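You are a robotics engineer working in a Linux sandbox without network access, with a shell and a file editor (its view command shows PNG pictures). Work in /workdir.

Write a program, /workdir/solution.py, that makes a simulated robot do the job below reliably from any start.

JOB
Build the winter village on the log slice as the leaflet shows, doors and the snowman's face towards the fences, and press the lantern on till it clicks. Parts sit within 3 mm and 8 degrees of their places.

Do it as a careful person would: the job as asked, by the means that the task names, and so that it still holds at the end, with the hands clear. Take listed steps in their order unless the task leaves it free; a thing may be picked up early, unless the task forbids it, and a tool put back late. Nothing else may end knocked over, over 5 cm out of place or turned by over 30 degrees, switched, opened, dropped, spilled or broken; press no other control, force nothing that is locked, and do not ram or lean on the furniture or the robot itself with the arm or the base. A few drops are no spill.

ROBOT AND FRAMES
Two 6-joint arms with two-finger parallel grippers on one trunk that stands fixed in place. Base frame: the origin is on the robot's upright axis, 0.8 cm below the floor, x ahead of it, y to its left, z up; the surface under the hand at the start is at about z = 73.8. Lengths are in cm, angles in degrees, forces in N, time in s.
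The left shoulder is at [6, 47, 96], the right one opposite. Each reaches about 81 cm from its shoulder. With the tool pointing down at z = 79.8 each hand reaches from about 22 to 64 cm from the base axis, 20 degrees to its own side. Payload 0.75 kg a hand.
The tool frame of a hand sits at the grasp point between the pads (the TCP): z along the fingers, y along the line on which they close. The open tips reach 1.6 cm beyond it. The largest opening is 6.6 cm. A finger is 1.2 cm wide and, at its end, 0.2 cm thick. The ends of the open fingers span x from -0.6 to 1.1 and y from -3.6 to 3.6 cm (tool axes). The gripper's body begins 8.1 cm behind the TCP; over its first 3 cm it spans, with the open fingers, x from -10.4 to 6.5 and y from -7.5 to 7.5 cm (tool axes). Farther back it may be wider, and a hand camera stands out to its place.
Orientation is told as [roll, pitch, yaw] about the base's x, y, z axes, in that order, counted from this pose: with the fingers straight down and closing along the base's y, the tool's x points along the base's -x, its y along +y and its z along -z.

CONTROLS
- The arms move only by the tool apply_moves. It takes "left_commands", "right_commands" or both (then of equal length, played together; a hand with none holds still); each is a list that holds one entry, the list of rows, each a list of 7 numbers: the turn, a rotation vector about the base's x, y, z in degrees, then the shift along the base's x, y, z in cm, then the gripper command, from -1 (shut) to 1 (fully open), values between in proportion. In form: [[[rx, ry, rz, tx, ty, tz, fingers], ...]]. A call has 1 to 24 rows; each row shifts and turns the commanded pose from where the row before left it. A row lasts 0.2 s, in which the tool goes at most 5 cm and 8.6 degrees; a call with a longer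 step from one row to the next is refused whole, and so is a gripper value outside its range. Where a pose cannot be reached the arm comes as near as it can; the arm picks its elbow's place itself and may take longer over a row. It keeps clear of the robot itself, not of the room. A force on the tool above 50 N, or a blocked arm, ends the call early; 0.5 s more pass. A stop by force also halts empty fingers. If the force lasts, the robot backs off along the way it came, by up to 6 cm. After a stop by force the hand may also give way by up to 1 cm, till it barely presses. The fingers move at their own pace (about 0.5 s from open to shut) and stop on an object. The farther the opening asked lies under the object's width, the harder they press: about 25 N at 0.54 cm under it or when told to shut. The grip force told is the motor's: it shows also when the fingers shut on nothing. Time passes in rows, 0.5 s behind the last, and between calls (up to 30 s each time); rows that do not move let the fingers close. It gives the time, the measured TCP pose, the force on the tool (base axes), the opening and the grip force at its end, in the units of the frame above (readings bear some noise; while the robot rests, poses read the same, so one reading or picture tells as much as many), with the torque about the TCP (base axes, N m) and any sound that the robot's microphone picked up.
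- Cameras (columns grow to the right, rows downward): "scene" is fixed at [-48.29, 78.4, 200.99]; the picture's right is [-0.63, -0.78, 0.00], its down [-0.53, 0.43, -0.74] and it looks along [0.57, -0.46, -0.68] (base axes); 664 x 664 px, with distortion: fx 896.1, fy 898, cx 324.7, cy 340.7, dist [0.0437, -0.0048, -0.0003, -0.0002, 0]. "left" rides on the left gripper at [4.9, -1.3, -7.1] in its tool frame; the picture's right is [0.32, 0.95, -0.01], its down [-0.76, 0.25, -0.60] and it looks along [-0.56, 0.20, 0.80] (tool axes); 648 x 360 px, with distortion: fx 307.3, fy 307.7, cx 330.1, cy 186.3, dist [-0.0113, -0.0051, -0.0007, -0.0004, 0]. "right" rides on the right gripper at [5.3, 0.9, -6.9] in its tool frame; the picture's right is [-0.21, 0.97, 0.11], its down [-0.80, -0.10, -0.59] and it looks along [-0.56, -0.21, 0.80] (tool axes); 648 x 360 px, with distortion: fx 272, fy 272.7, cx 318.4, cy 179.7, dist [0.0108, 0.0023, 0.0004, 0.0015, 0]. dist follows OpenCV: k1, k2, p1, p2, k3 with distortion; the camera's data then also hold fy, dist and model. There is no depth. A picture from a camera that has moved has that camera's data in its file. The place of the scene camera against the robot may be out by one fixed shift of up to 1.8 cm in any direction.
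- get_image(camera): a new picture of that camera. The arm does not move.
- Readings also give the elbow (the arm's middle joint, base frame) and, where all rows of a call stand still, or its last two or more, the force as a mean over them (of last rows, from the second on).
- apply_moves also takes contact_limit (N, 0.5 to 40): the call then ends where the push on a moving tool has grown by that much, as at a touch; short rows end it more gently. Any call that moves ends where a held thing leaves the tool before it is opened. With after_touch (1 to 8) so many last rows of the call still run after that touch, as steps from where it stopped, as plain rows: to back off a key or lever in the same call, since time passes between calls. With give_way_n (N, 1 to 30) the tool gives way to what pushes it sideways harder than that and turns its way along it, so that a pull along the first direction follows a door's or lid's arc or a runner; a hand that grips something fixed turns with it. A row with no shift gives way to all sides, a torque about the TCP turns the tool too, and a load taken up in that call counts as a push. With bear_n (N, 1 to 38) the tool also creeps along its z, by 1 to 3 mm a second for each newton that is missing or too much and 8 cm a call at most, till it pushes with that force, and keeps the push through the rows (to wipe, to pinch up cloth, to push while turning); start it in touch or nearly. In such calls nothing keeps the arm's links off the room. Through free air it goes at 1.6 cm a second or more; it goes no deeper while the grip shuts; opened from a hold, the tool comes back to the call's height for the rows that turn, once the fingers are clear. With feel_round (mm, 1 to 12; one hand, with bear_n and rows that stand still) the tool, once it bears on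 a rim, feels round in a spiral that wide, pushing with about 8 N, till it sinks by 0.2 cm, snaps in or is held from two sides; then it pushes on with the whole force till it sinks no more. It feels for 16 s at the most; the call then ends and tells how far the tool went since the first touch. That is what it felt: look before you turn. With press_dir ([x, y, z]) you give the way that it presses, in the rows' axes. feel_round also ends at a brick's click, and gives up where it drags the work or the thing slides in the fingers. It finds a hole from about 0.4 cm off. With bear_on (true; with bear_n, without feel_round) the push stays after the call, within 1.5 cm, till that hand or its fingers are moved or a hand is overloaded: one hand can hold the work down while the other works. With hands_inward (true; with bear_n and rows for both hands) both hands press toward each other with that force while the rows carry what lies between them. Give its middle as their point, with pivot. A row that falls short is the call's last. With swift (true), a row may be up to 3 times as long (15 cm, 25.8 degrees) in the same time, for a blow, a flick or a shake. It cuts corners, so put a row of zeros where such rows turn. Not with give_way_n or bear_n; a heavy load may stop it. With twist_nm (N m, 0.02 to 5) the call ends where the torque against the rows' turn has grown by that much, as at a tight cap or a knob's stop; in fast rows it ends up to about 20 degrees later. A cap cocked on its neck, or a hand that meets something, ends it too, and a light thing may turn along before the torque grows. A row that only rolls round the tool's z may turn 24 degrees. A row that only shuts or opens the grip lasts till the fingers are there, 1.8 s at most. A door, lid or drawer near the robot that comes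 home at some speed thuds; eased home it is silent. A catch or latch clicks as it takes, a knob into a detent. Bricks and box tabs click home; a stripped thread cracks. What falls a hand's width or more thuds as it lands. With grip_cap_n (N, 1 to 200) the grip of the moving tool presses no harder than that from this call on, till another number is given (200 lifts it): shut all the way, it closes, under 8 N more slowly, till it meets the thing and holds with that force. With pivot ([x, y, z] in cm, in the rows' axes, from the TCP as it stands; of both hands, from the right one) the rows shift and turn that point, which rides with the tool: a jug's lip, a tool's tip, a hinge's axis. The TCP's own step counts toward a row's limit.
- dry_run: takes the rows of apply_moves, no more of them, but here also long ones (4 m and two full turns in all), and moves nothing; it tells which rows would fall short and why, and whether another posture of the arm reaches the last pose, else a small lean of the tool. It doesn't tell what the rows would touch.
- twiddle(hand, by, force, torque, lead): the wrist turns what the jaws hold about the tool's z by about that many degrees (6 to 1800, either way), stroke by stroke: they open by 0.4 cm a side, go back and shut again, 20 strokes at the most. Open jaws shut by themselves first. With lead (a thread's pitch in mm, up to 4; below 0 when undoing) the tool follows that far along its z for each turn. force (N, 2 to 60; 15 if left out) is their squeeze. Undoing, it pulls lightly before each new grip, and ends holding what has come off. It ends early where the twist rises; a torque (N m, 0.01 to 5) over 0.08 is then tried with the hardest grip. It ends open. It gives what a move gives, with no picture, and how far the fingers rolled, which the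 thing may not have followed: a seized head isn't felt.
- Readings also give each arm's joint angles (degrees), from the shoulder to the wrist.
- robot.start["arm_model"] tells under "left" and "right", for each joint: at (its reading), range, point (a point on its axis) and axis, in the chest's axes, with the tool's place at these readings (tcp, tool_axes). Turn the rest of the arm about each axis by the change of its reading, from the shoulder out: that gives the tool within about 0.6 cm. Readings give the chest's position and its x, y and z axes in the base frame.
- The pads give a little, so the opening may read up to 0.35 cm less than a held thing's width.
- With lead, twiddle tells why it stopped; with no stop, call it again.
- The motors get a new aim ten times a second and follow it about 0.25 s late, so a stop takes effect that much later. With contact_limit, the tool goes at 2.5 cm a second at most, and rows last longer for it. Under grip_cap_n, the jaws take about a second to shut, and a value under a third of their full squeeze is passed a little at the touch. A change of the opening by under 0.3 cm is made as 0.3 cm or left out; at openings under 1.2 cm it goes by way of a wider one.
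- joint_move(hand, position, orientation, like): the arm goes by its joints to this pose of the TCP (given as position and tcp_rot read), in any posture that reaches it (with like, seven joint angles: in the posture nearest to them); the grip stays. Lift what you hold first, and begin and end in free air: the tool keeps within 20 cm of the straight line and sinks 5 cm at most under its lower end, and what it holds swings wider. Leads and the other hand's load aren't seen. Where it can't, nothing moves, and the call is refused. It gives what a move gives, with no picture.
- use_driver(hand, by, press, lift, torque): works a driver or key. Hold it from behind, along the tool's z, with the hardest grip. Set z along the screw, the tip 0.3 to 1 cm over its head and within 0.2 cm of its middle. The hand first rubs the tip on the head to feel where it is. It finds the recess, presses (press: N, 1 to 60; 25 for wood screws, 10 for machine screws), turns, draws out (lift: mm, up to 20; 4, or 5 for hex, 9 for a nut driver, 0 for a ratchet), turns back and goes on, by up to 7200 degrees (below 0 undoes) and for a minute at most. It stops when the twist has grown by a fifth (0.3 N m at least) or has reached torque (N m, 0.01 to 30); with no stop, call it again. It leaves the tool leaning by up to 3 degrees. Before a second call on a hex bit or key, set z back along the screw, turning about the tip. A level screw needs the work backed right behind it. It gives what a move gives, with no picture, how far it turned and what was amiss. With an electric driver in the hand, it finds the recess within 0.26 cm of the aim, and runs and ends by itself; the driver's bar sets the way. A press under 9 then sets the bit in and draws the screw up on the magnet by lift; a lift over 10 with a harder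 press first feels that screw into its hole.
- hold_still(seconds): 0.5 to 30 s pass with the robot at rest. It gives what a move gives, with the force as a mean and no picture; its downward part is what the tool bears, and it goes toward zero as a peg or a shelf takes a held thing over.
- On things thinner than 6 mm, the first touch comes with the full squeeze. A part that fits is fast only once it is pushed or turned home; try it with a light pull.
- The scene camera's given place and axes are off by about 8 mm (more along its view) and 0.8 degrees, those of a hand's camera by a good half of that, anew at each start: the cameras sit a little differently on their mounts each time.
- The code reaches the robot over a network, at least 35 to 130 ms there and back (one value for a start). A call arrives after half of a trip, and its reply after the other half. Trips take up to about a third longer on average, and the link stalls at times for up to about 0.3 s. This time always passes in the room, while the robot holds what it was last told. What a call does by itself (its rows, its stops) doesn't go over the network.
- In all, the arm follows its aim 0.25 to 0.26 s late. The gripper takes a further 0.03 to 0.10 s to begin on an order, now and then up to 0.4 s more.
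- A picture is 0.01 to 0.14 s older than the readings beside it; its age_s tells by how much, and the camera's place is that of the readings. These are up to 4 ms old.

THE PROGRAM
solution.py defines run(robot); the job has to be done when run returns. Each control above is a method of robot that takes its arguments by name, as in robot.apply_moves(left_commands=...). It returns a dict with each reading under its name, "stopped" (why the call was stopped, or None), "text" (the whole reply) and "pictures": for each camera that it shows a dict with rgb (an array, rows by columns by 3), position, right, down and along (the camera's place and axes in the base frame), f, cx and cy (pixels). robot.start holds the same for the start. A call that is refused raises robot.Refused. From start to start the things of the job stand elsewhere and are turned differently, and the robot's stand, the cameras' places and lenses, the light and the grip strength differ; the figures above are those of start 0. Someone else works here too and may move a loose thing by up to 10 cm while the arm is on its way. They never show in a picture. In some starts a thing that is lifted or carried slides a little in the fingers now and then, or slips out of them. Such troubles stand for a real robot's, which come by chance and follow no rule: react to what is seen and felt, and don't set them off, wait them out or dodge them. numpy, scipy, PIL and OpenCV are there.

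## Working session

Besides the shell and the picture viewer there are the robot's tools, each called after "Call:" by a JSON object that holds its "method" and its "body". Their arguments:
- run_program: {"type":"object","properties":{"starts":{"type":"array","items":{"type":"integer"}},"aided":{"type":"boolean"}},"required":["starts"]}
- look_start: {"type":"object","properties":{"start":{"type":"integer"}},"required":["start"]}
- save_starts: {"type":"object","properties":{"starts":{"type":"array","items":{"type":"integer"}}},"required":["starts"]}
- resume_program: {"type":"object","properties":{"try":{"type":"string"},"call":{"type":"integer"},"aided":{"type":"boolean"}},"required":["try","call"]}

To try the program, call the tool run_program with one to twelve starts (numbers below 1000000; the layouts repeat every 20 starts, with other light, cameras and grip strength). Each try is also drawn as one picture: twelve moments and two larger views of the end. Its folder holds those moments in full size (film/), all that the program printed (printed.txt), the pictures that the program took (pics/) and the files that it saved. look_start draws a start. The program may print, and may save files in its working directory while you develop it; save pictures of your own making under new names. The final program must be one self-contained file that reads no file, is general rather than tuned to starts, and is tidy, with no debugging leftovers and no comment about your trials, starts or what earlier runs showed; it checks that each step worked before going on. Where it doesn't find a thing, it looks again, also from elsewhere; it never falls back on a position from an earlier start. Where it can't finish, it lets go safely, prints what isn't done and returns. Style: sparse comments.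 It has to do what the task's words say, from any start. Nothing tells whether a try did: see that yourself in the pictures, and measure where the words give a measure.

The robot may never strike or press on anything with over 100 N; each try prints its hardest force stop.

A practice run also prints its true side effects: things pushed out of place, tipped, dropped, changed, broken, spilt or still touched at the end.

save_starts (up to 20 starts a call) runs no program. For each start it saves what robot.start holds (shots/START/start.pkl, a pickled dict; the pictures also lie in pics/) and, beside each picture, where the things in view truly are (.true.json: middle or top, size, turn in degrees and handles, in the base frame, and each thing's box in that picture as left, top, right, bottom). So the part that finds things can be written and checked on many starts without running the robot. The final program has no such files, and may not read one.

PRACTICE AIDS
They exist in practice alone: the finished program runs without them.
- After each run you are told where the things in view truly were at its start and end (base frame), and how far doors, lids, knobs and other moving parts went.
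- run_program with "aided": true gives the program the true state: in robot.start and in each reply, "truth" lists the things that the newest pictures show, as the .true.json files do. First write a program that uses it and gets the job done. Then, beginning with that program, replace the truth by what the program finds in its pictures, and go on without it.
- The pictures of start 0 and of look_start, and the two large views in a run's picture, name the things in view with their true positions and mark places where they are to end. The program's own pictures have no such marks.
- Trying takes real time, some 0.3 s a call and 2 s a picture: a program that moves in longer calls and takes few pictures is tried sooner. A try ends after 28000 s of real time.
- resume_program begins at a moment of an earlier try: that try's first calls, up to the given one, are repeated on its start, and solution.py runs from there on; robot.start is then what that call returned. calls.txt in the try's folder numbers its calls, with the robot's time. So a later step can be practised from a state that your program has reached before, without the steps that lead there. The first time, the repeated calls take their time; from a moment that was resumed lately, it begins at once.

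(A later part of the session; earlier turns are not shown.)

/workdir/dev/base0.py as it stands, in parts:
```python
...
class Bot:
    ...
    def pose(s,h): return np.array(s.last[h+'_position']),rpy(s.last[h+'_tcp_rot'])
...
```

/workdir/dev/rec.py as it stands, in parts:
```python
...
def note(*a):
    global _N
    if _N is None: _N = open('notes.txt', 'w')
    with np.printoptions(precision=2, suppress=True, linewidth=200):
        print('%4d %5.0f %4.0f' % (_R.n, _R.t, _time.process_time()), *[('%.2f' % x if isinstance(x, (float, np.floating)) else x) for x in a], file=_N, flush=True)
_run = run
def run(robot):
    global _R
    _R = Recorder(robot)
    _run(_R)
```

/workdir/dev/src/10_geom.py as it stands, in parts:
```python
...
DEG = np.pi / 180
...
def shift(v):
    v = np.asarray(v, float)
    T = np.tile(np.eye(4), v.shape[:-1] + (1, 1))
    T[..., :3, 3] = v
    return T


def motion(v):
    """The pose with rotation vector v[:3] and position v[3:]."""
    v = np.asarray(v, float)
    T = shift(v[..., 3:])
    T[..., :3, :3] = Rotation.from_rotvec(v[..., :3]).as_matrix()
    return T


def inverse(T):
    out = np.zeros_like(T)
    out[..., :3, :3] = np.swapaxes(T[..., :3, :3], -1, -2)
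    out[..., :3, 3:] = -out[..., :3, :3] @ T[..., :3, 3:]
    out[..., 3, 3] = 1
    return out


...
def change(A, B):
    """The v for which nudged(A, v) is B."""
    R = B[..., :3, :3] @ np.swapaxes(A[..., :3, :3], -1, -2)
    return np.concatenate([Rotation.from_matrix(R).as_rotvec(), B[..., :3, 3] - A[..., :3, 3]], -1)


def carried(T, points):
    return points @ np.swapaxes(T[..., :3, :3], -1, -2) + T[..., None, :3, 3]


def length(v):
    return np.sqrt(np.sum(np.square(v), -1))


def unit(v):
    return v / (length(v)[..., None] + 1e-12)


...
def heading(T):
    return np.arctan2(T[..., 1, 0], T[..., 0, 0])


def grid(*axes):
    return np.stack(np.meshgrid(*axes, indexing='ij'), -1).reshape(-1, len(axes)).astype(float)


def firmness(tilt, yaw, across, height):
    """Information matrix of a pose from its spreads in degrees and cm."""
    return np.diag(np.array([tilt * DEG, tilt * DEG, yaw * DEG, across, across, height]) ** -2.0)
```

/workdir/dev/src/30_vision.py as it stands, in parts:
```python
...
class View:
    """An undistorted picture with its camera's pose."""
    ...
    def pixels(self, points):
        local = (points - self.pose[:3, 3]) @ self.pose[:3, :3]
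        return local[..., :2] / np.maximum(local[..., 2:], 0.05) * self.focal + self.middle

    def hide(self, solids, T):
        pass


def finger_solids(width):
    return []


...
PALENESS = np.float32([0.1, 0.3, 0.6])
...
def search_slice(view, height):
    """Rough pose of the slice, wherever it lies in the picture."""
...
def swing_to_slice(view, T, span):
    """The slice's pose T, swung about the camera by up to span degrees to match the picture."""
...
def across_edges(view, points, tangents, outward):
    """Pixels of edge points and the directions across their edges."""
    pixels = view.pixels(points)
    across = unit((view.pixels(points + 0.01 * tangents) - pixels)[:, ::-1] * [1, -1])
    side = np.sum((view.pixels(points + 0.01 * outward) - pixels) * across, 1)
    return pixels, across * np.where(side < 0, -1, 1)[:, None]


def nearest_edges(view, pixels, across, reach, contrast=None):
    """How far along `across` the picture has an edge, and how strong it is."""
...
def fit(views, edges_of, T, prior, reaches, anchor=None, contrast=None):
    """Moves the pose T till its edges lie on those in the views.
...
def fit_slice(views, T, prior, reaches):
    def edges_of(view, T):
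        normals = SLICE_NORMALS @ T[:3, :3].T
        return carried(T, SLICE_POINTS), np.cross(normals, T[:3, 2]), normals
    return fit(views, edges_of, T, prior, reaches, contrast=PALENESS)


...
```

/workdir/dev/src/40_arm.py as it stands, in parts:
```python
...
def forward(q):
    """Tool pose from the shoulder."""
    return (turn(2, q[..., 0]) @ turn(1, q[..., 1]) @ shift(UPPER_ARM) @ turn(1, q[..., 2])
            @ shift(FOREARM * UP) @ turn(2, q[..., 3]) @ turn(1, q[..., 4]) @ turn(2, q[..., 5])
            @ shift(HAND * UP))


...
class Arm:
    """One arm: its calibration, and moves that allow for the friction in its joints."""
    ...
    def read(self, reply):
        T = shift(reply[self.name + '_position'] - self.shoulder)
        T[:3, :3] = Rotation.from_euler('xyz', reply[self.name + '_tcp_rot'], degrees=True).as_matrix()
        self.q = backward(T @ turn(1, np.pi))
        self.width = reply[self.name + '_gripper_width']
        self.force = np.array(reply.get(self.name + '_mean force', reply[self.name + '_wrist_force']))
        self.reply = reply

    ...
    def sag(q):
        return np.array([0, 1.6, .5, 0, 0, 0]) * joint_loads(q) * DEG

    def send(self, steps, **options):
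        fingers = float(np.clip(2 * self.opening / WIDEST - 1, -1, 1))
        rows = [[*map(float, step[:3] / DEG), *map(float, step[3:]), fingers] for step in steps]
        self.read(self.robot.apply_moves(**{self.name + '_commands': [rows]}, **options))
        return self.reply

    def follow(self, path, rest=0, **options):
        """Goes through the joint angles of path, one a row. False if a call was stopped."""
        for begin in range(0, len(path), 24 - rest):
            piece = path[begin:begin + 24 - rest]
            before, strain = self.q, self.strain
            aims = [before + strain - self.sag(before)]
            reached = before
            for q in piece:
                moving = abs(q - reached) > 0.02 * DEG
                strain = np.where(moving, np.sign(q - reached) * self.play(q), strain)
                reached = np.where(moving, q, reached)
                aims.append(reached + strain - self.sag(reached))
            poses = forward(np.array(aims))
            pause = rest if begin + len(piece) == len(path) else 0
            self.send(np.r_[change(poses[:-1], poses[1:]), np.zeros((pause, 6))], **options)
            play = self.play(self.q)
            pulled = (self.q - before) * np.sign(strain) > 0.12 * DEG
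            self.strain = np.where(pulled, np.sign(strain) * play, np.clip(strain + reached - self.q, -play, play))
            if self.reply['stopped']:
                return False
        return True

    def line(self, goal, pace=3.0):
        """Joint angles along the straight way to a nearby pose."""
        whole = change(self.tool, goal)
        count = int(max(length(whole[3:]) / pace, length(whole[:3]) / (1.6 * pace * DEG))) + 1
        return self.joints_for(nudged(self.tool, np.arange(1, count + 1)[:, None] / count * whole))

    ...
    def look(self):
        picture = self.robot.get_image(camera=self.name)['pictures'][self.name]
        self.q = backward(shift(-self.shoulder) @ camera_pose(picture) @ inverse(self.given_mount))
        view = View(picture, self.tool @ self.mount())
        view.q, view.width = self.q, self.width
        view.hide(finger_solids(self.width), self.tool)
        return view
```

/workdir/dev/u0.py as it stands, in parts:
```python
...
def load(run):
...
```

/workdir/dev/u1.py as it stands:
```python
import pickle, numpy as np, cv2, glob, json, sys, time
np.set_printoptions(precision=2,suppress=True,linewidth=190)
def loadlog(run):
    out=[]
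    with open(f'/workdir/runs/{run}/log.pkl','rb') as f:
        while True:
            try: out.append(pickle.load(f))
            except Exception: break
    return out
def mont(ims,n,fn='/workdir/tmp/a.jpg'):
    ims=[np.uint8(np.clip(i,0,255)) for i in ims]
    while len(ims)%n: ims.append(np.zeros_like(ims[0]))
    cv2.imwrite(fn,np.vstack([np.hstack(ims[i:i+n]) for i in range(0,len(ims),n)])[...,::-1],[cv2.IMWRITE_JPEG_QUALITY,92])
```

View /workdir/tmp/a.jpg

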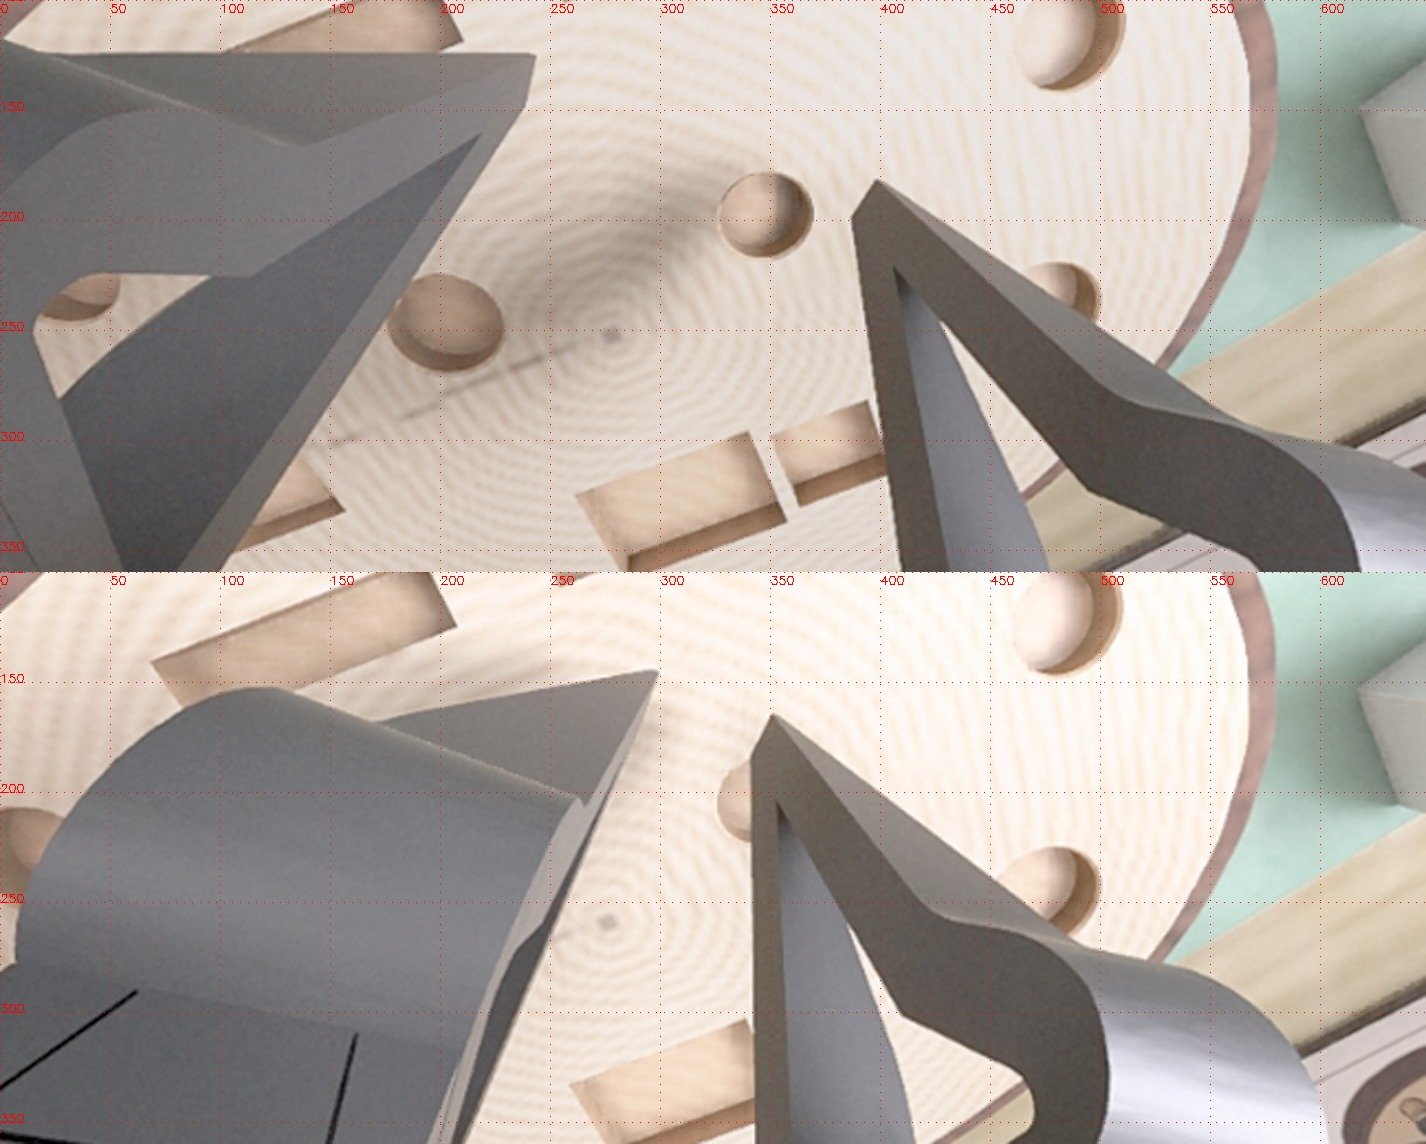

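```bash
cd /workdir && cat > dev/fing0.py <<'EOF'
exec(open('dev/u1.py').read())
for f in ('10_geom','30_vision','40_arm'): exec(open(f'dev/src/{f}.py').read())
from scipy.optimize import least_squares as lsq
class R: pass
L=loadlog('006_start11'); r=R(); r.start=L[0][2]; arm=Arm(r,'left')
p=L[0][2]['pictures']['left']; v=View(p,arm.given_mount)
print(arm.given_mount[:3,3])
def px(x,y): return np.array([x/2.2-.27,y/2.2+100-.27])
obs=[(0,-3.3,536,55),(1,-3.3,524,106),(2,-3.3,483,133),(3,-3.3,250,277),(0,3.3,877,180),(1,3.3,852,217),(2,3.3,893,266),(3,3.3,1088,490),(0,1.1,772,142),(1,1.1,751,185),(2,1.1,778,225),(3,1.1,903,443),(0,-1.1,658,99)]
def res(x):
    v.pose=arm.given_mount@motion(x[:6]); P=x[7:].reshape(-1,2)
    return np.r_[np.concatenate([v.pixels(np.array([P[i,0],y+np.sign(y)*x[6],P[i,1]]))-px(a,b) for i,y,a,b in obs]),x[:3]/DEG/.5,x[3:6]/.4,x[6]/.1,(P[0,1]-1.6)/.05,(P[0,0]+P[1,0])/.05]
s=lsq(res,np.r_[np.zeros(7),.6,1.6,-.6,1.6,0,0,1,-3]); print(s.x[:3]/DEG,s.x[3:],s.fun); res(s.x)
def back(y,a,b):
    d=v.pose[:3,:3]@np.r_[(px(a,b)-v.middle)/v.focal,1]; o=v.pose[:3,3]; return o+d*(y-o[1])/d[1]
print('far edge',back(-3.3,220,570),back(3.3,902,570),back(1.1,756,570))
print('near inner',[back(3.3,*q) for q in [(1000,295),(1100,385),(1135,403),(1230,420),(1290,450),(1335,495),(1358,560)]])
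print('near inner',[back(1.1,q[0],q[1]-572) for q in [(915,895),(950,920),(1010,930),(1070,968),(1103,1025),(1108,1080),(1100,1140)]])
EOF
python3 dev/fing0.py
```

```text
[ 4.61 -1.36 -6.74]
[ 0.33 -1.42  0.24] [-0.09  0.47 -1.3   0.27  0.55  1.62 -0.55  1.68  0.08 -0.62  1.35 -5.26] [-2.87 -0.13 -2.11 -0.44 -1.07 -1.18  4.91 -0.76 -1.12 -1.2  -1.78 -0.25 -0.43 -0.47  6.43  3.69  1.96  0.2   1.39 -0.19 -0.61  1.01 -6.15 -0.55 -6.09 -1.55  0.65 -2.84  0.48 -0.23  1.18
 -3.26  2.66  0.42 -0.04]
far edge [-0.7  -3.3  -6.21] [-1.39  3.3  -4.8 ] [-0.86  1.1  -5.39]
near inner [array([ 1.74,  3.3 , -3.1 ]), array([ 2.12,  3.3 , -4.67]), array([ 2.29,  3.3 , -4.98]), array([ 2.8 ,  3.3 , -5.48]), array([ 2.97,  3.3 , -5.81]), array([ 2.98,  3.3 , -6.12]), array([ 2.82,  3.3 , -6.41])]
near inner [array([ 2.37,  1.1 , -4.92]), array([ 2.58,  1.1 , -5.35]), array([ 2.97,  1.1 , -5.75]), array([ 3.18,  1.1 , -6.17]), array([ 3.16,  1.1 , -6.48]), array([ 3.03,  1.1 , -6.67]), array([ 2.84,  1.1 , -6.84])]
```

```bash
cd /workdir && cat >> dev/fing0.py <<'EOF'
print('---',[ (o['left_gripper_width']) for n,k,o in L[-14:] if n=='apply_moves' and not isinstance(o,str)])
def res(x):
    v.pose=arm.given_mount@motion(x[:6]); P=x[6:].reshape(-1,3)
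    return np.r_[np.concatenate([v.pixels(np.array([P[i,0],y+np.sign(y)*P[i,1],P[i,2]]))-px(a,b) for i,y,a,b in obs]),x[:3]/DEG/.5,x[3:6]/.4,(P[0,2]-1.6)/.05,(P[0,0]+P[1,0])/.05]
s=lsq(res,np.r_[np.zeros(6),.6,0,1.6,-.6,0,1.6,0,0,0,1,0,-3]); print(s.x[:3]/DEG,s.x[3:6],s.x[6:].reshape(-1,3),s.fun); res(s.x)
EOF
python3 dev/fing0.py | sed -n '/---/,$p'
```

```text
--- [6.61, 6.61, 6.61, 4.41, 2.2, 0.8, 6.61]
[-0.16  0.    0.2 ] [-0.47  0.33 -0.54] [[ 0.48  0.01  1.61]
 [-0.48 -0.01  1.56]
 [-0.15  0.17 -0.16]
 [ 0.61  0.62 -4.27]] [-0.43  0.36 -0.18  0.12  0.13 -0.74  0.01 -0.1   0.04 -0.52 -0.09  0.43  0.19 -0.29 -0.01  0.09  0.51 -0.25 -0.01 -0.62 -0.56  1.02 -0.03  0.03  0.37  0.6  -0.32  0.01  0.39 -1.17  0.81
 -1.36  0.2   0.03]
```

```bash
cd /workdir && cat > dev/src/20_shapes.py <<'EOF'


# ---------------------------------------------------------------- shapes

class Solid:
    """A convex piece of one colour."""

    def __init__(self, paint, corners):
        corners = np.array(corners, float)
        hull = ConvexHull(corners)
        self.paint, self.corners, self.triangles = paint, corners[hull.vertices], corners[hull.simplices]
        self.normals = hull.equations[:, :3]
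        self.planes = np.unique(hull.equations.round(5), axis=0)
        face, slot = np.nonzero(hull.neighbors > np.arange(len(hull.neighbors))[:, None])
        sides = hull.equations[np.c_[face, hull.neighbors[face, slot]]]
        bent = np.sum(sides[:, 0, :3] * sides[:, 1, :3], 1) < 0.9995
        self.sides = sides[bent]
        self.ends = corners[hull.simplices[face[:, None], (slot[:, None] + [1, 2]) % 3]][bent]


def box(paint, long, wide, low, high, x=0.0, y=0.0):
    return Solid(paint, grid([x - long / 2, x + long / 2], [y - wide / 2, y + wide / 2], [low, high]))


def lathe(paint, *profile, sides=28):
    """A round solid from (diameter, height) pairs."""
    angles = np.arange(sides) * 2 * np.pi / sides
    return Solid(paint, [[.502 * d * np.cos(a), .502 * d * np.sin(a), z] for d, z in profile for a in angles])


def ball(paint, across, middle, rings=11):
    angles = np.linspace(0.05, np.pi - 0.05, rings)
    solid = lathe(paint, *zip(across * np.sin(angles), across / 2 * np.cos(angles)), sides=2 * rings)
    return Solid(paint, solid.corners * (1 + .8 / rings ** 2) + middle)


class Shape:
    """A union of solids."""

    def __init__(self, *solids):
        self.solids = solids
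        self.corners, self.planes, self.sides, self.ends = (
            np.concatenate([getattr(solid, name) for solid in solids]) for name in ('corners', 'planes', 'sides', 'ends'))
        self.firsts = np.cumsum([0] + [len(solid.planes) for solid in solids[:-1]])
        self.sharp = np.sum(self.sides[:, 0, :3] * self.sides[:, 1, :3], 1) < 0.6

    def distance(self, points):
        """Roughly how far points lie outside."""
        return np.maximum.reduceat(points @ self.planes[:, :3].T + self.planes[:, 3], self.firsts, -1).min(-1)

    def hides(self, eye, points, skin=0.015):
        start = self.planes @ np.r_[eye, 1] + skin
        slope = (points - eye) @ self.planes[:, :3].T + 1e-12
        share = -start / slope
        enter = np.maximum.reduceat(np.where(slope < 0, share, 0), self.firsts, 1)
        leave = np.minimum.reduceat(np.where(slope > 0, share, 1), self.firsts, 1)
        return np.any(enter < np.minimum(leave, 1), 1)

    def edges(self, view, T, creases=True):
        """Points spread over the edges in view, with their directions and the outward sides."""
        eye = carried(inverse(T), view.pose[None, :3, 3])[0]
        front = self.sides @ np.r_[eye, 1] > 0
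        chosen = (front[:, 0] != front[:, 1]) | (self.sharp & front[:, 0] & creases)
        ends, outward = self.ends[chosen], self.sides[chosen, :, :3].sum(1)
        pixels = np.clip(view.pixels(carried(T, ends)), -200, 900)
        run = np.r_[0, np.cumsum(length(pixels[:, 1] - pixels[:, 0]) + 1e-6)]
        at = np.interp(np.arange(1, run[-1], max(2, run[-1] / 300)), run, np.arange(len(run)))
        index = at.astype(int)
        along = ends[index, 1] - ends[index, 0]
        points = ends[index, 0] + (at - index)[:, None] * along
        seen = ~self.hides(eye, points)
        return carried(T, points[seen]), unit(along[seen]) @ T[:3, :3].T, outward[index][seen] @ T[:3, :3].T
EOF
cat > dev/fing1.py <<'EOF'
exec(open('dev/u1.py').read())
for f in ('10_geom','20_shapes','30_vision','40_arm'): exec(open(f'dev/src/{f}.py').read())
from scipy.optimize import least_squares as lsq
class R: pass
sets=[]
for s in (1,3,4,7,8,9,11,12,18):
    L=loadlog(f'006_start{s}'); r=R(); r.start=L[0][2]; arm=Arm(r,'left'); V=[]
    for n,k,o in L:
        if isinstance(o,str): continue
        if n=='apply_moves': w=o['left_gripper_width']; c=(k['left_commands'][0][-1][6]+1)*3.3 if 'left_commands' in k else 0
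        if n=='get_image' and k['camera']=='left': V.append((o['pictures']['left'],w,c))
    sets.append((f'{s}L',arm.given_mount,V[-5:]))
for s in (6,11):
    L=pickle.load(open(f'runs/004_start{s}/log.pkl','rb')); r=R(); r.start=L[0][1]
    for h in ('left','right'):
        arm=Arm(r,h); V=[]
        for tag,o in L:
            if tag.startswith('move'): w=o[h+'_gripper_width']
            if tag.startswith(f'pic {h} finger'): V.append((o['pictures'][h],w,w))
        sets.append((f'{s}{h}',arm.given_mount,V[:4]))
pickle.dump(sets,open('tmp/fingsets.pkl','wb'))
for n,m,V in sets: print(n,m[:3,3],[v[1] for v in V])
EOF
python3 dev/fing1.py
```

```text
1L [ 5.05 -1.71 -6.81] [6.61, 4.41, 2.2, 0.8, 6.61]
3L [ 5.13 -0.92 -6.83] [6.59, 4.42, 2.21, 0.8, 6.59]
4L [ 5.1  -1.44 -6.76] [6.6, 4.4, 2.2, 0.8, 6.55]
7L [ 5.58 -1.48 -6.94] [6.59, 4.41, 2.2, 0.8, 6.57]
8L [ 5.39 -1.51 -6.84] [6.59, 4.39, 2.2, 0.79, 6.59]
9L [ 5.12 -1.09 -7.1 ] [6.6, 4.4, 2.2, 0.81, 6.57]
11L [ 4.61 -1.36 -6.74] [6.61, 4.41, 2.2, 0.8, 6.61]
12L [ 4.82 -1.7  -6.91] [6.61, 4.4, 2.21, 0.81, 6.58]
18L [ 5.22 -1.12 -6.87] [6.59, 4.4, 2.18, 0.81, 6.59]
6left [ 5.07 -1.18 -6.85] [6.59, 4.99, 3.3, 1.7]
6right [ 4.98  1.59 -7.  ] [6.59, 4.99, 3.3, 1.7]
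11left [ 4.61 -1.36 -6.74] [6.61, 5.02, 3.31, 1.71]
11right [ 4.96  1.32 -6.4 ] [6.61, 5.02, 3.31, 1.71]
```

```bash
cd /workdir && cat > dev/fing2.py <<'EOF'
exec(open('dev/u1.py').read())
for f in ('10_geom','20_shapes','30_vision','40_arm'): exec(open(f'dev/src/{f}.py').read())
from scipy.optimize import least_squares as lsq
sets=[(n,m,[(View(p,m),w) for p,w,c in V]) for n,m,V in pickle.load(open('tmp/fingsets.pkl','rb'))]
n,m,V=sets[6]; v=V[0][0]; v.pose=m@motion(np.r_[np.array([-.16,0,.2])*DEG,-.47,.33,-.54])
def px(x,y): return np.array([x/2.2-.27,y/2.2+100-.27])
def lineres(P0,P1,obs):
    out=[]
    for y,a,b in obs:
        q=v.pixels(np.array([P0,P1])*[1,np.sign(y),1]+[0,y,0]); d=unit(q[1]-q[0]); e=px(a,b)-q[0]; out.append(d[0]*e[1]-d[1]*e[0])
    return out
s1=lsq(lambda x:lineres([-.48,0,1.56],[x[0],x[1],-4],[(-3.3,220,570),(3.3,902,570),(1.1,756,570)]),[-1,.5]); print(s1.x,s1.fun)
s3=lsq(lambda x:lineres([.48,.05,1.6],[x[0],x[1],-4],[(-3.3,100,53),(3.3,1250,422),(-1.1,380,148),(1.1,1085,373)]),[1,2]); print(s3.x,s3.fun)
F=np.r_[.48,1.6,1.58,s1.x,.06,s3.x,0]
def pts(F,w,s,eye):
    A=np.array([F[0],0,F[1]]);B=np.array([-F[0],0,F[2]]);B2=np.array([F[3],F[4],-4]);C=np.array([F[0],F[5],F[1]]);C2=np.array([F[6],F[7],-4])
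    out=[]
    for a,b,ts,o in [(B,B2,np.linspace(.04,.95,25),[-1,-1,0]),(A,B,np.linspace(.15,.85,8),[0,-1,1]),(C,C2,np.linspace(.04,.6,25),[1,1,0])]:
        if o[1]<0 and w/2-s*eye<.6: continue
        P=(a+ts[:,None]*(b-a)+[F[8],w/2,0])*[1,s,1]; out.append(np.c_[P,np.tile(unit(b-a)*[1,s,1],(len(P),1)),np.tile(np.multiply(o,[1,s,1]),(len(P),1))])
    return np.concatenate(out)
def both(F,w,m): return np.concatenate([pts(F,w,s,m[1,3]) for s in (-1,1)])
E=[]
for n,m,V in sets:
    for v,w in V: v.pose=m; v.w=w
    def eo(view,T):
        P=both(F,view.w,m); return carried(T,P[:,:3]),P[:,3:6]@T[:3,:3].T,P[:,6:]@T[:3,:3].T
    T,info,met=fit([v for v,w in V],eo,np.eye(4),firmness(1,1,.6,.6),[40,30,20,10,6,4,2,2],contrast=np.float32([.33,.33,.33]))
    e=inverse(m)@inverse(T)@m; E.append(change(np.eye(4),e)); print(n,met,E[-1][:3]/DEG,E[-1][3:])
x=np.r_[F,np.ravel(E)]
for it in range(3):
    obs=[]
    for i,(n,m,V) in enumerate(sets):
        for v,w in V:
            v.pose=m@motion(x[9+6*i:15+6*i]); P=both(x[:9],w,m); p,a=across_edges(v,P[:,:3],P[:,3:6],P[:,6:]); g,st=nearest_edges(v,p,a,3,np.float32([.33]*3)); obs.append((i,v,w,p+a*g[:,None],a*(st>6)[:,None]))
    def res(x):
        out=[]
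        for i,v,w,p,a in obs:
            m=sets[i][1]; v.pose=m@motion(x[9+6*i:15+6*i]); out.append(np.sum((v.pixels(both(x[:9],w,m)[:,:3])-p)*a,1))
        e=x[9:].reshape(-1,6)
        return np.r_[np.concatenate(out),(e/([.5*DEG]*3+[.3,.3,.5])).ravel()*.3,(x[1]-1.6)/.01]
    s=lsq(res,x,loss='soft_l1',f_scale=.3,max_nfev=12,x_scale='jac'); x=s.x; print(np.round(x[:9],3).tolist(),np.median(abs(s.fun)),s.fun.std())
print(x[9:].reshape(-1,6)/([DEG]*3+[1]*3))
pickle.dump(x,open('tmp/fingfit.pkl','wb'))
EOF
python3 dev/fing2.py
```

```text
[-2.57  0.56] [-0.03  0.04 -0.09]
[1.64 2.51] [-1.39 -1.16  0.6   0.04]
1L 0.869120654396728 [-0.24 -0.1  -0.16] [-0.44  0.39  1.05]
3L 0.9580152671755725 [ 0.25 -0.   -0.16] [ 0.2   0.16 -0.24]
4L 0.8931297709923665 [0.49 0.4  0.26] [-0.02  0.6   0.24]
7L 0.9110251450676983 [ 0.67  0.01 -0.14] [0.02 0.42 0.82]
8L 0.8644400785854617 [-0.23  0.99 -0.18] [-0.11  0.61  0.97]
9L 0.9427480916030534 [-0.43  0.16  0.27] [-0.32  0.39  0.68]
11L 0.9026717557251909 [-0.38 -0.02  0.02] [-0.47  0.34 -0.67]
12L 0.90020366598778 [ 0.39  0.25 -0.07] [-0.01  0.6   0.06]
18L 0.842 [-0.34  0.39 -0.36] [-0.57  0.47  2.01]
6left 0.9509803921568627 [-0.05  0.38  0.13] [0.32 0.27 0.08]
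6right 0.9117647058823529 [ 0.07 -0.59  0.48] [-0.06  0.37 -0.48]
11left 0.9485294117647058 [-0.37  0.   -0.  ] [-0.47  0.34 -0.69]
11right 0.946078431372549 [-0.12 -0.45  0.19] [-0.33  0.12 -0.71]
[0.497, 1.6, 1.598, -2.484, 0.542, 0.177, 1.609, 2.649, -0.012] 0.12796112237857404 0.2518607623025942
[0.496, 1.6, 1.601, -2.467, 0.542, 0.183, 1.622, 2.651, 0.427] 0.11209812225348471 0.22863487379485303
[0.495, 1.6, 1.601, -2.469, 0.542, 0.184, 1.621, 2.651, 0.428] 0.11174097503484881 0.23318037219036225
[[-0.19 -0.35 -0.08 -0.25  0.03  0.8 ]
 [ 0.34  0.06 -0.09  0.29 -0.24 -0.44]
 [ 0.54  0.27  0.33  0.15  0.25 -0.01]
 [ 0.72 -0.06 -0.03  0.16  0.01  0.63]
 [-0.19  0.92 -0.09  0.01  0.22  0.75]
 [-0.39  0.08  0.31 -0.16  0.03  0.45]
 [-0.36 -0.25  0.13 -0.25 -0.04 -0.87]
 [ 0.27  0.07 -0.03  0.16  0.21 -0.17]
 [-0.3   0.29 -0.29 -0.45  0.11  1.76]
 [ 0.05  0.36  0.2   0.48 -0.08 -0.17]
 [ 0.09 -0.34  0.38 -0.21 -0.01 -0.72]
 [-0.4  -0.27  0.12 -0.24 -0.05 -0.87]
 [-0.08 -0.46  0.07 -0.44 -0.27 -0.95]]
```

```bash
cd /workdir && cat > dev/fing3.py <<'EOF'
exec(open('dev/u1.py').read())
for f in ('10_geom','20_shapes','30_vision','40_arm'): exec(open(f'dev/src/{f}.py').read())
x=pickle.load(open('tmp/fingfit.pkl','rb'))
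sets=[(n,m,[(View(p,m@motion(x[9+6*i:15+6*i])),w) for p,w,c in V]) for i,(n,m,V) in enumerate(pickle.load(open('tmp/fingsets.pkl','rb')))]
v=sets[6][2][0][0]
def px(x,y): return np.array([x/2.2-.27,y/2.2+100-.27])
def back(y,a,b):
    d=v.pose[:3,:3]@np.r_[(px(a,b)-v.middle)/v.focal,1]; o=v.pose[:3,3]; n=np.array([0,1,.097]); return (o+d*(y+.155-n@o)/(n@d))-[0,y,0]
print('near inner',[back(3.3,*q) for q in [(1000,295),(1100,385),(1135,403),(1230,420),(1290,450),(1335,495),(1358,560)]])
print('near inner',[back(1.1,q[0],q[1]-572) for q in [(915,895),(950,920),(1010,930),(1070,968),(1103,1025),(1108,1080),(1100,1140)]])
TIP=[[-.07,0,1.6],[.92,0,1.6],[-.07,.18,1.6],[.92,.18,1.6],[-2.04,.54,-4],[2.05,.54,-4],[-2.04,2.65,-4],[2.05,2.65,-4]]
ROOT=[[a,y,z] for a,z in [(-2.04,-4),(2,-3.75),(2.8,-4.5),(3,-5.1),(2.9,-5.8),(2.1,-8.1),(-3.5,-8.1)] for y in (.155-.097*z,2.75)]
ims=[]
for i,j in [(6,0),(6,2),(6,3),(8,1),(10,0),(10,2),(12,3),(8,3)]:
    v,w=sets[i][2][j]; im=np.uint8(255*(v.rgb/255.)**.6); M=np.zeros(im.shape[:2],np.uint8)
    for s in (-1,1):
        for P in (TIP,ROOT): cv2.fillConvexPoly(M,cv2.convexHull(np.int32(np.rint(v.pixels((np.array(P)+[0,w/2,0])*[1,s,1])))),1)
    im[cv2.dilate(M,np.ones((3,3)))>M]=(255,0,0); ims.append(im[80:])
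mont(ims,2)
EOF
python3 dev/fing3.py
```

```text
near inner [array([ 1.63,  0.36, -2.13]), array([ 1.96,  0.52, -3.71]), array([ 2.13,  0.55, -4.04]), array([ 2.69,  0.6 , -4.56]), array([ 2.86,  0.63, -4.93]), array([ 2.87,  0.67, -5.26]), array([ 2.66,  0.7 , -5.6 ])]
near inner [array([ 1.95,  0.51, -3.62]), array([ 2.17,  0.55, -4.09]), array([ 2.62,  0.6 , -4.54]), array([ 2.85,  0.64, -5.03]), array([ 2.81,  0.68, -5.41]), array([ 2.62,  0.7 , -5.65]), array([ 2.35,  0.72, -5.87])]
```

View /workdir/tmp/a.jpg

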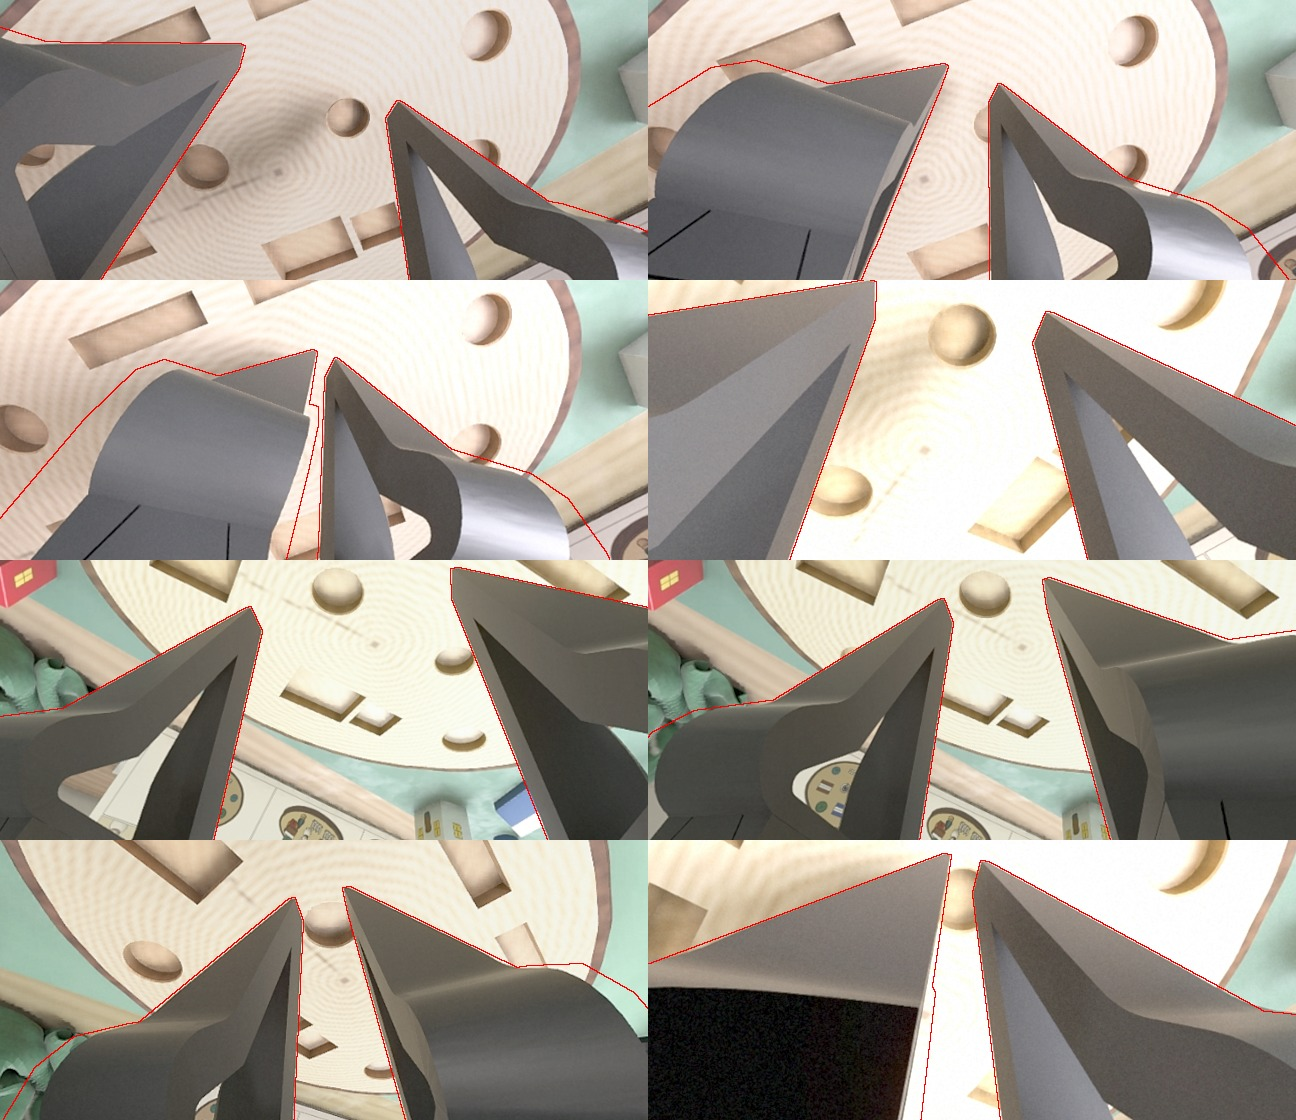

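```bash
cd /workdir && python3 - <<'EOF'
import re
s=open('dev/src/30_vision.py').read()
s=s.replace('''    def hide(self, solids, T):
        pass


def finger_solids(width):
    return []
''','''    def cover(self, hulls, margin=2):
        """Mask of the pixels that convex sets of points cover."""
        mask = np.zeros_like(self.frame)
        for corners in hulls:
            outline = cv2.convexHull(np.int32(np.rint(np.clip(self.pixels(corners), -9000, 9000))))
            cv2.fillConvexPoly(mask, outline, 1)
        return cv2.dilate(mask, np.ones((2 * margin + 1, 2 * margin + 1)))


FINGER_TIP = np.array([[-.07, 0, 1.6], [.92, 0, 1.6], [-.07, .18, 1.6], [.92, .18, 1.6],
                       [-2.04, .54, -4], [2.05, .54, -4], [-2.04, 2.65, -4], [2.05, 2.65, -4]])
FINGER_ROOT = np.array([[x, y, z] for x, z in [(-2.04, -4), (2, -3.75), (2.7, -4.5), (2.9, -5.1), (2.7, -5.7), (1.4, -8.1), (-3.5, -8.1)]
                        for y in (.155 - .097 * z, 2.7)])


def fingers(width):
    return [(corners + [0, width / 2, 0]) * [1, side, 1] for corners in (FINGER_TIP, FINGER_ROOT) for side in (-1, 1)]


def finger_edges(view, T):
    """The fingers' outline in a view whose pose is in the tool's frame."""
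    found = []
    for side in (-1, 1):
        for a, b, shares, outward in ((0, 4, np.linspace(.04, .95, 25), [-1, -1, 0]),
                                      (0, 1, np.linspace(.15, .85, 8), [0, -1, 1]),
                                      (3, 7, np.linspace(.04, .6, 25), [1, 1, 0])):
            if outward[1] > 0 or view.width / 2 - side * view.pose[1, 3] > 0.6:
                along = FINGER_TIP[b] - FINGER_TIP[a]
                found += [np.multiply([FINGER_TIP[a] + share * along + [0, view.width / 2, 0], along, outward], [1, side, 1])
                          for share in shares]
    points, tangents, outward = np.swapaxes(found, 0, 1) @ T[:3, :3].T
    return points + T[:3, 3], tangents, outward
''')
open('dev/src/30_vision.py','w').write(s)
s=open('dev/src/40_arm.py').read()
a=s.index('    def follow(');b=s.index('    def line(')
s=s[:a]+'''    def follow(self, path, rest=0, **options):
        """Goes through the joint angles of path. False if the arm was stopped."""
        before = reached = self.q
        strain = self.strain
        aims = [before + strain - self.sag(before)]
        for q in path:
            moving = abs(q - reached) > 0.01 * DEG
            strain = np.where(moving, np.sign(q - reached) * self.play(q), strain)
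            reached = np.where(moving, q, reached)
            aims.append(reached + strain - self.sag(reached))
        poses, steps = forward(np.array(aims)), []
        for step in change(poses[:-1], poses[1:]):
            count = int(max(length(step[3:]) / 4.9, length(step[:3]) / (8.4 * DEG))) + 1
            steps += [step / count] * count
        steps += [np.zeros(6)] * rest
        for begin in range(0, len(steps), 24):
            if self.send(steps[begin:begin + 24], **options)['stopped']:
                break
        play = self.play(self.q)
        pulled = (self.q - before) * np.sign(strain) > 0.12 * DEG
        self.strain = np.where(pulled, np.sign(strain) * play, np.clip(strain + reached - self.q, -play, play))
        return not self.reply['stopped']

'''+s[b:]
s=s.replace("        view.hide(finger_solids(self.width), self.tool)\n","        view.frame[view.cover([carried(self.tool, corners) for corners in fingers(self.width)]) > 0] = 0\n        view.clear = view.frame.copy()\n")
open('dev/src/40_arm.py','w').write(s)
s=open('dev/rec.py').read()
s=s.replace("    _run(_R)\n","    try:\n        _run(_R)\n    except Exception:\n        import traceback; note(traceback.format_exc()); print('CRASH')\n")
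open('dev/rec.py','w').write(s)
EOF
cat > dev/cal1.py <<'EOF'
exec(open('dev/u1.py').read())
for f in ('10_geom','20_shapes','30_vision','40_arm'): exec(open(f'dev/src/{f}.py').read())
class R: pass
x=pickle.load(open('tmp/fingfit.pkl','rb'))
for i,s in enumerate((1,3,4,7,8,9,11,12,18,0,14,15)):
    L=loadlog(f'006_start{s}'); r=R(); r.start=L[0][2]; arm=Arm(r,'left'); m=arm.given_mount
    P=[o['pictures']['left'] for n,k,o in L if n=='get_image' and k['camera']=='left']
    V=[View(p,m) for p in P[:2]]
    for v in V: v.width=6.6
    t=time.time()
    fits=[fit(V,finger_edges,shift(-d*m[:3,2]),firmness(1,1,.8,.8),[30,20,10,6,4,2,2],np.eye(4),PALENESS) for d in (-1,0,1,1.8)]
    T,info,met=max(fits,key=lambda f:f[2]); e=change(np.eye(4),inverse(m)@inverse(T)@m)
    print(s,np.array([f[2] for f in fits]),(e-(x[9+6*i:15+6*i] if i<9 else 0))/([DEG]*3+[1]*3),round(time.time()-t,2))
ims=[]
for s in (0,14):
    L=loadlog(f'006_start{s}'); ims.append([o['pictures']['scene']['rgb'] for n,k,o in L if n=='get_image' and k['camera']=='scene'][0][::2,::2])
mont(ims,2)
EOF
python3 dev/cal1.py
```

```text
1 [0.86 0.86 0.87 0.86] [-0.04 -0.06  0.02  0.01 -0.01  0.01] 0.06
3 [0.9  0.9  0.9  0.69] [-0.21  0.11 -0.04 -0.03 -0.03  0.01] 0.06
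4 [0.9 0.9 0.9 0.9] [-0.09  0.01 -0.02 -0.01 -0.01 -0.  ] 0.06
7 [0.86 0.86 0.86 0.86] [-0.17  0.1  -0.02 -0.02 -0.02 -0.  ] 0.06
8 [0.82 0.82 0.82 0.82] [-0.06 -0.06 -0.    0.01 -0.   -0.02] 0.06
9 [0.89 0.89 0.89 0.89] [-0.09 -0.01 -0.02 -0.   -0.01 -0.  ] 0.06
11 [0.91 0.91 0.91 0.44] [-0.08 -0.06 -0.01  0.01 -0.01  0.02] 0.06
12 [0.9 0.9 0.9 0.9] [-0.08 -0.14  0.04  0.02 -0.01  0.  ] 0.06
18 [0.15 0.91 0.9  0.9 ] [-0.1  -0.02  0.02  0.   -0.   -0.02] 0.06
0 [0.93 0.93 0.93 0.93] [-0.37  0.08 -0.15  0.23 -0.02  0.24] 0.06
14 [0.92 0.92 0.92 0.24] [-0.16 -0.3   0.09  0.27 -0.59  0.45] 0.06
15 [0.88 0.88 0.88 0.88] [-0.28  0.12 -0.28  0.27  0.1   0.21] 0.06
```

View /workdir/tmp/a.jpg

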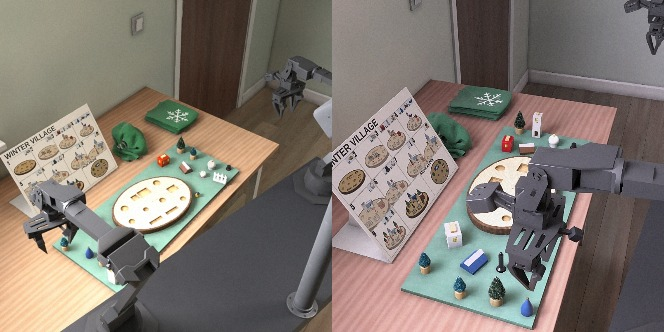

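```bash
cd /workdir && head -5 runs/006_start0/notes.txt | cut -c1-200; cat > dev/cal2.py <<'EOF'
exec(open('dev/u1.py').read())
for f in ('10_geom','20_shapes','30_vision','40_arm'): exec(open(f'dev/src/{f}.py').read())
for s in (0,14,1,8,15,18):
    L=loadlog(f'006_start{s}'); tr=[t for t in L[0][2]['truth'] if t['name']=='log slice'][0]
    if s==0: print(tr)
    sc=View([o['pictures']['scene'] for n,k,o in L if n=='get_image' and k['camera']=='scene'][0])
    P=[o['pictures']['left'] for n,k,o in L if n=='get_image' and k['camera']=='left']
    out=[]
    for v in [sc]+[View(p) for p in P[:2]]:
        t=time.time(); S=search_slice(v,76.6)
        if v is not sc: S=swing_to_slice(v,S,2.4)
        S,_,met=fit_slice([v],S,firmness(1 if v is sc else 5,10,3,3),[5,3,2,2] if v is sc else [14,10,6,4,2,2]); out.append(np.r_[S[:3,3],heading(S)/DEG,met])
    print(s,*out,round(time.time()-t,2))
EOF
python3 dev/cal2.py
```

```text
   3     6    1 scene [46.8   6.06 74.88] -89.63 0.97
   5    10    1 left 0 [40.71  8.33 95.45] 0.31 [-5.69  0.38  1.   -1.33 -3.67  1.02] miss [ 0.2  -0.35  0.23  0.01  0.25 -0.16]
   7    13    1 left 1 [42.75  4.62 93.98] 0.28 [-4.99 -5.68  3.82 -1.39 -3.23 -0.28] miss [-0.16 -0.34 -0.2  -0.04 -0.09  0.09]
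   9    16    2 left 2 [47.2   4.19 86.37] 0.25 [-1.38  1.36  6.7  -0.97  0.03 -0.18] miss [ 0.37  0.81  0.18 -0.1   0.17 -0.41]
  11    19    2 left 3 [49.1   4.79 92.27] 0.15 [-0.15  5.87  5.85 -0.86 -0.36 -0.33] miss [ 0.35 -0.23  0.26  0.14 -0.04  0.04]
{'name': 'log slice', 'centre': [45.0, 4.1, 76.2], 'size': [34.0, 25.0, 2.4], 'yaw': -90.0, 'tilt': 0, 'foot_top_z': [75.0, 77.4]}
0 [ 46.81   6.05  74.86 -89.65   0.97] [ 44.22   3.41  77.83 -84.61   0.86] [ 44.17   3.22  77.78 -85.64   0.8 ] 0.33
14 [ 49.26   9.68  80.95 -84.66   0.36] [ 54.14   2.75  77.11 -88.52   0.86] [ 54.34   2.85  76.94 -88.62   0.88] 0.32
1 [ 48.6    5.34  78.48 -72.25   0.96] [ 45.9    5.24  76.61 -69.36   0.89] [ 45.66   5.01  76.7  -69.36   0.87] 0.33
8 [  42.04  -11.6    74.71 -105.02    0.98] [  39.24  -10.92   75.57 -108.84    0.91] [  39.52  -11.7    76.04 -108.51    0.94] 0.32
15 [ 47.47  -3.29  78.37 -81.19   0.91] [ 46.87  -3.91  77.06 -82.06   0.96] [ 46.91  -3.99  77.02 -82.07   0.95] 0.32
18 [ 42.96   7.95  76.25 -70.96   0.91] [ 45.29   8.64  78.64 -76.44   0.87] [ 45.31   8.18  78.4  -75.45   0.78] 0.32
```

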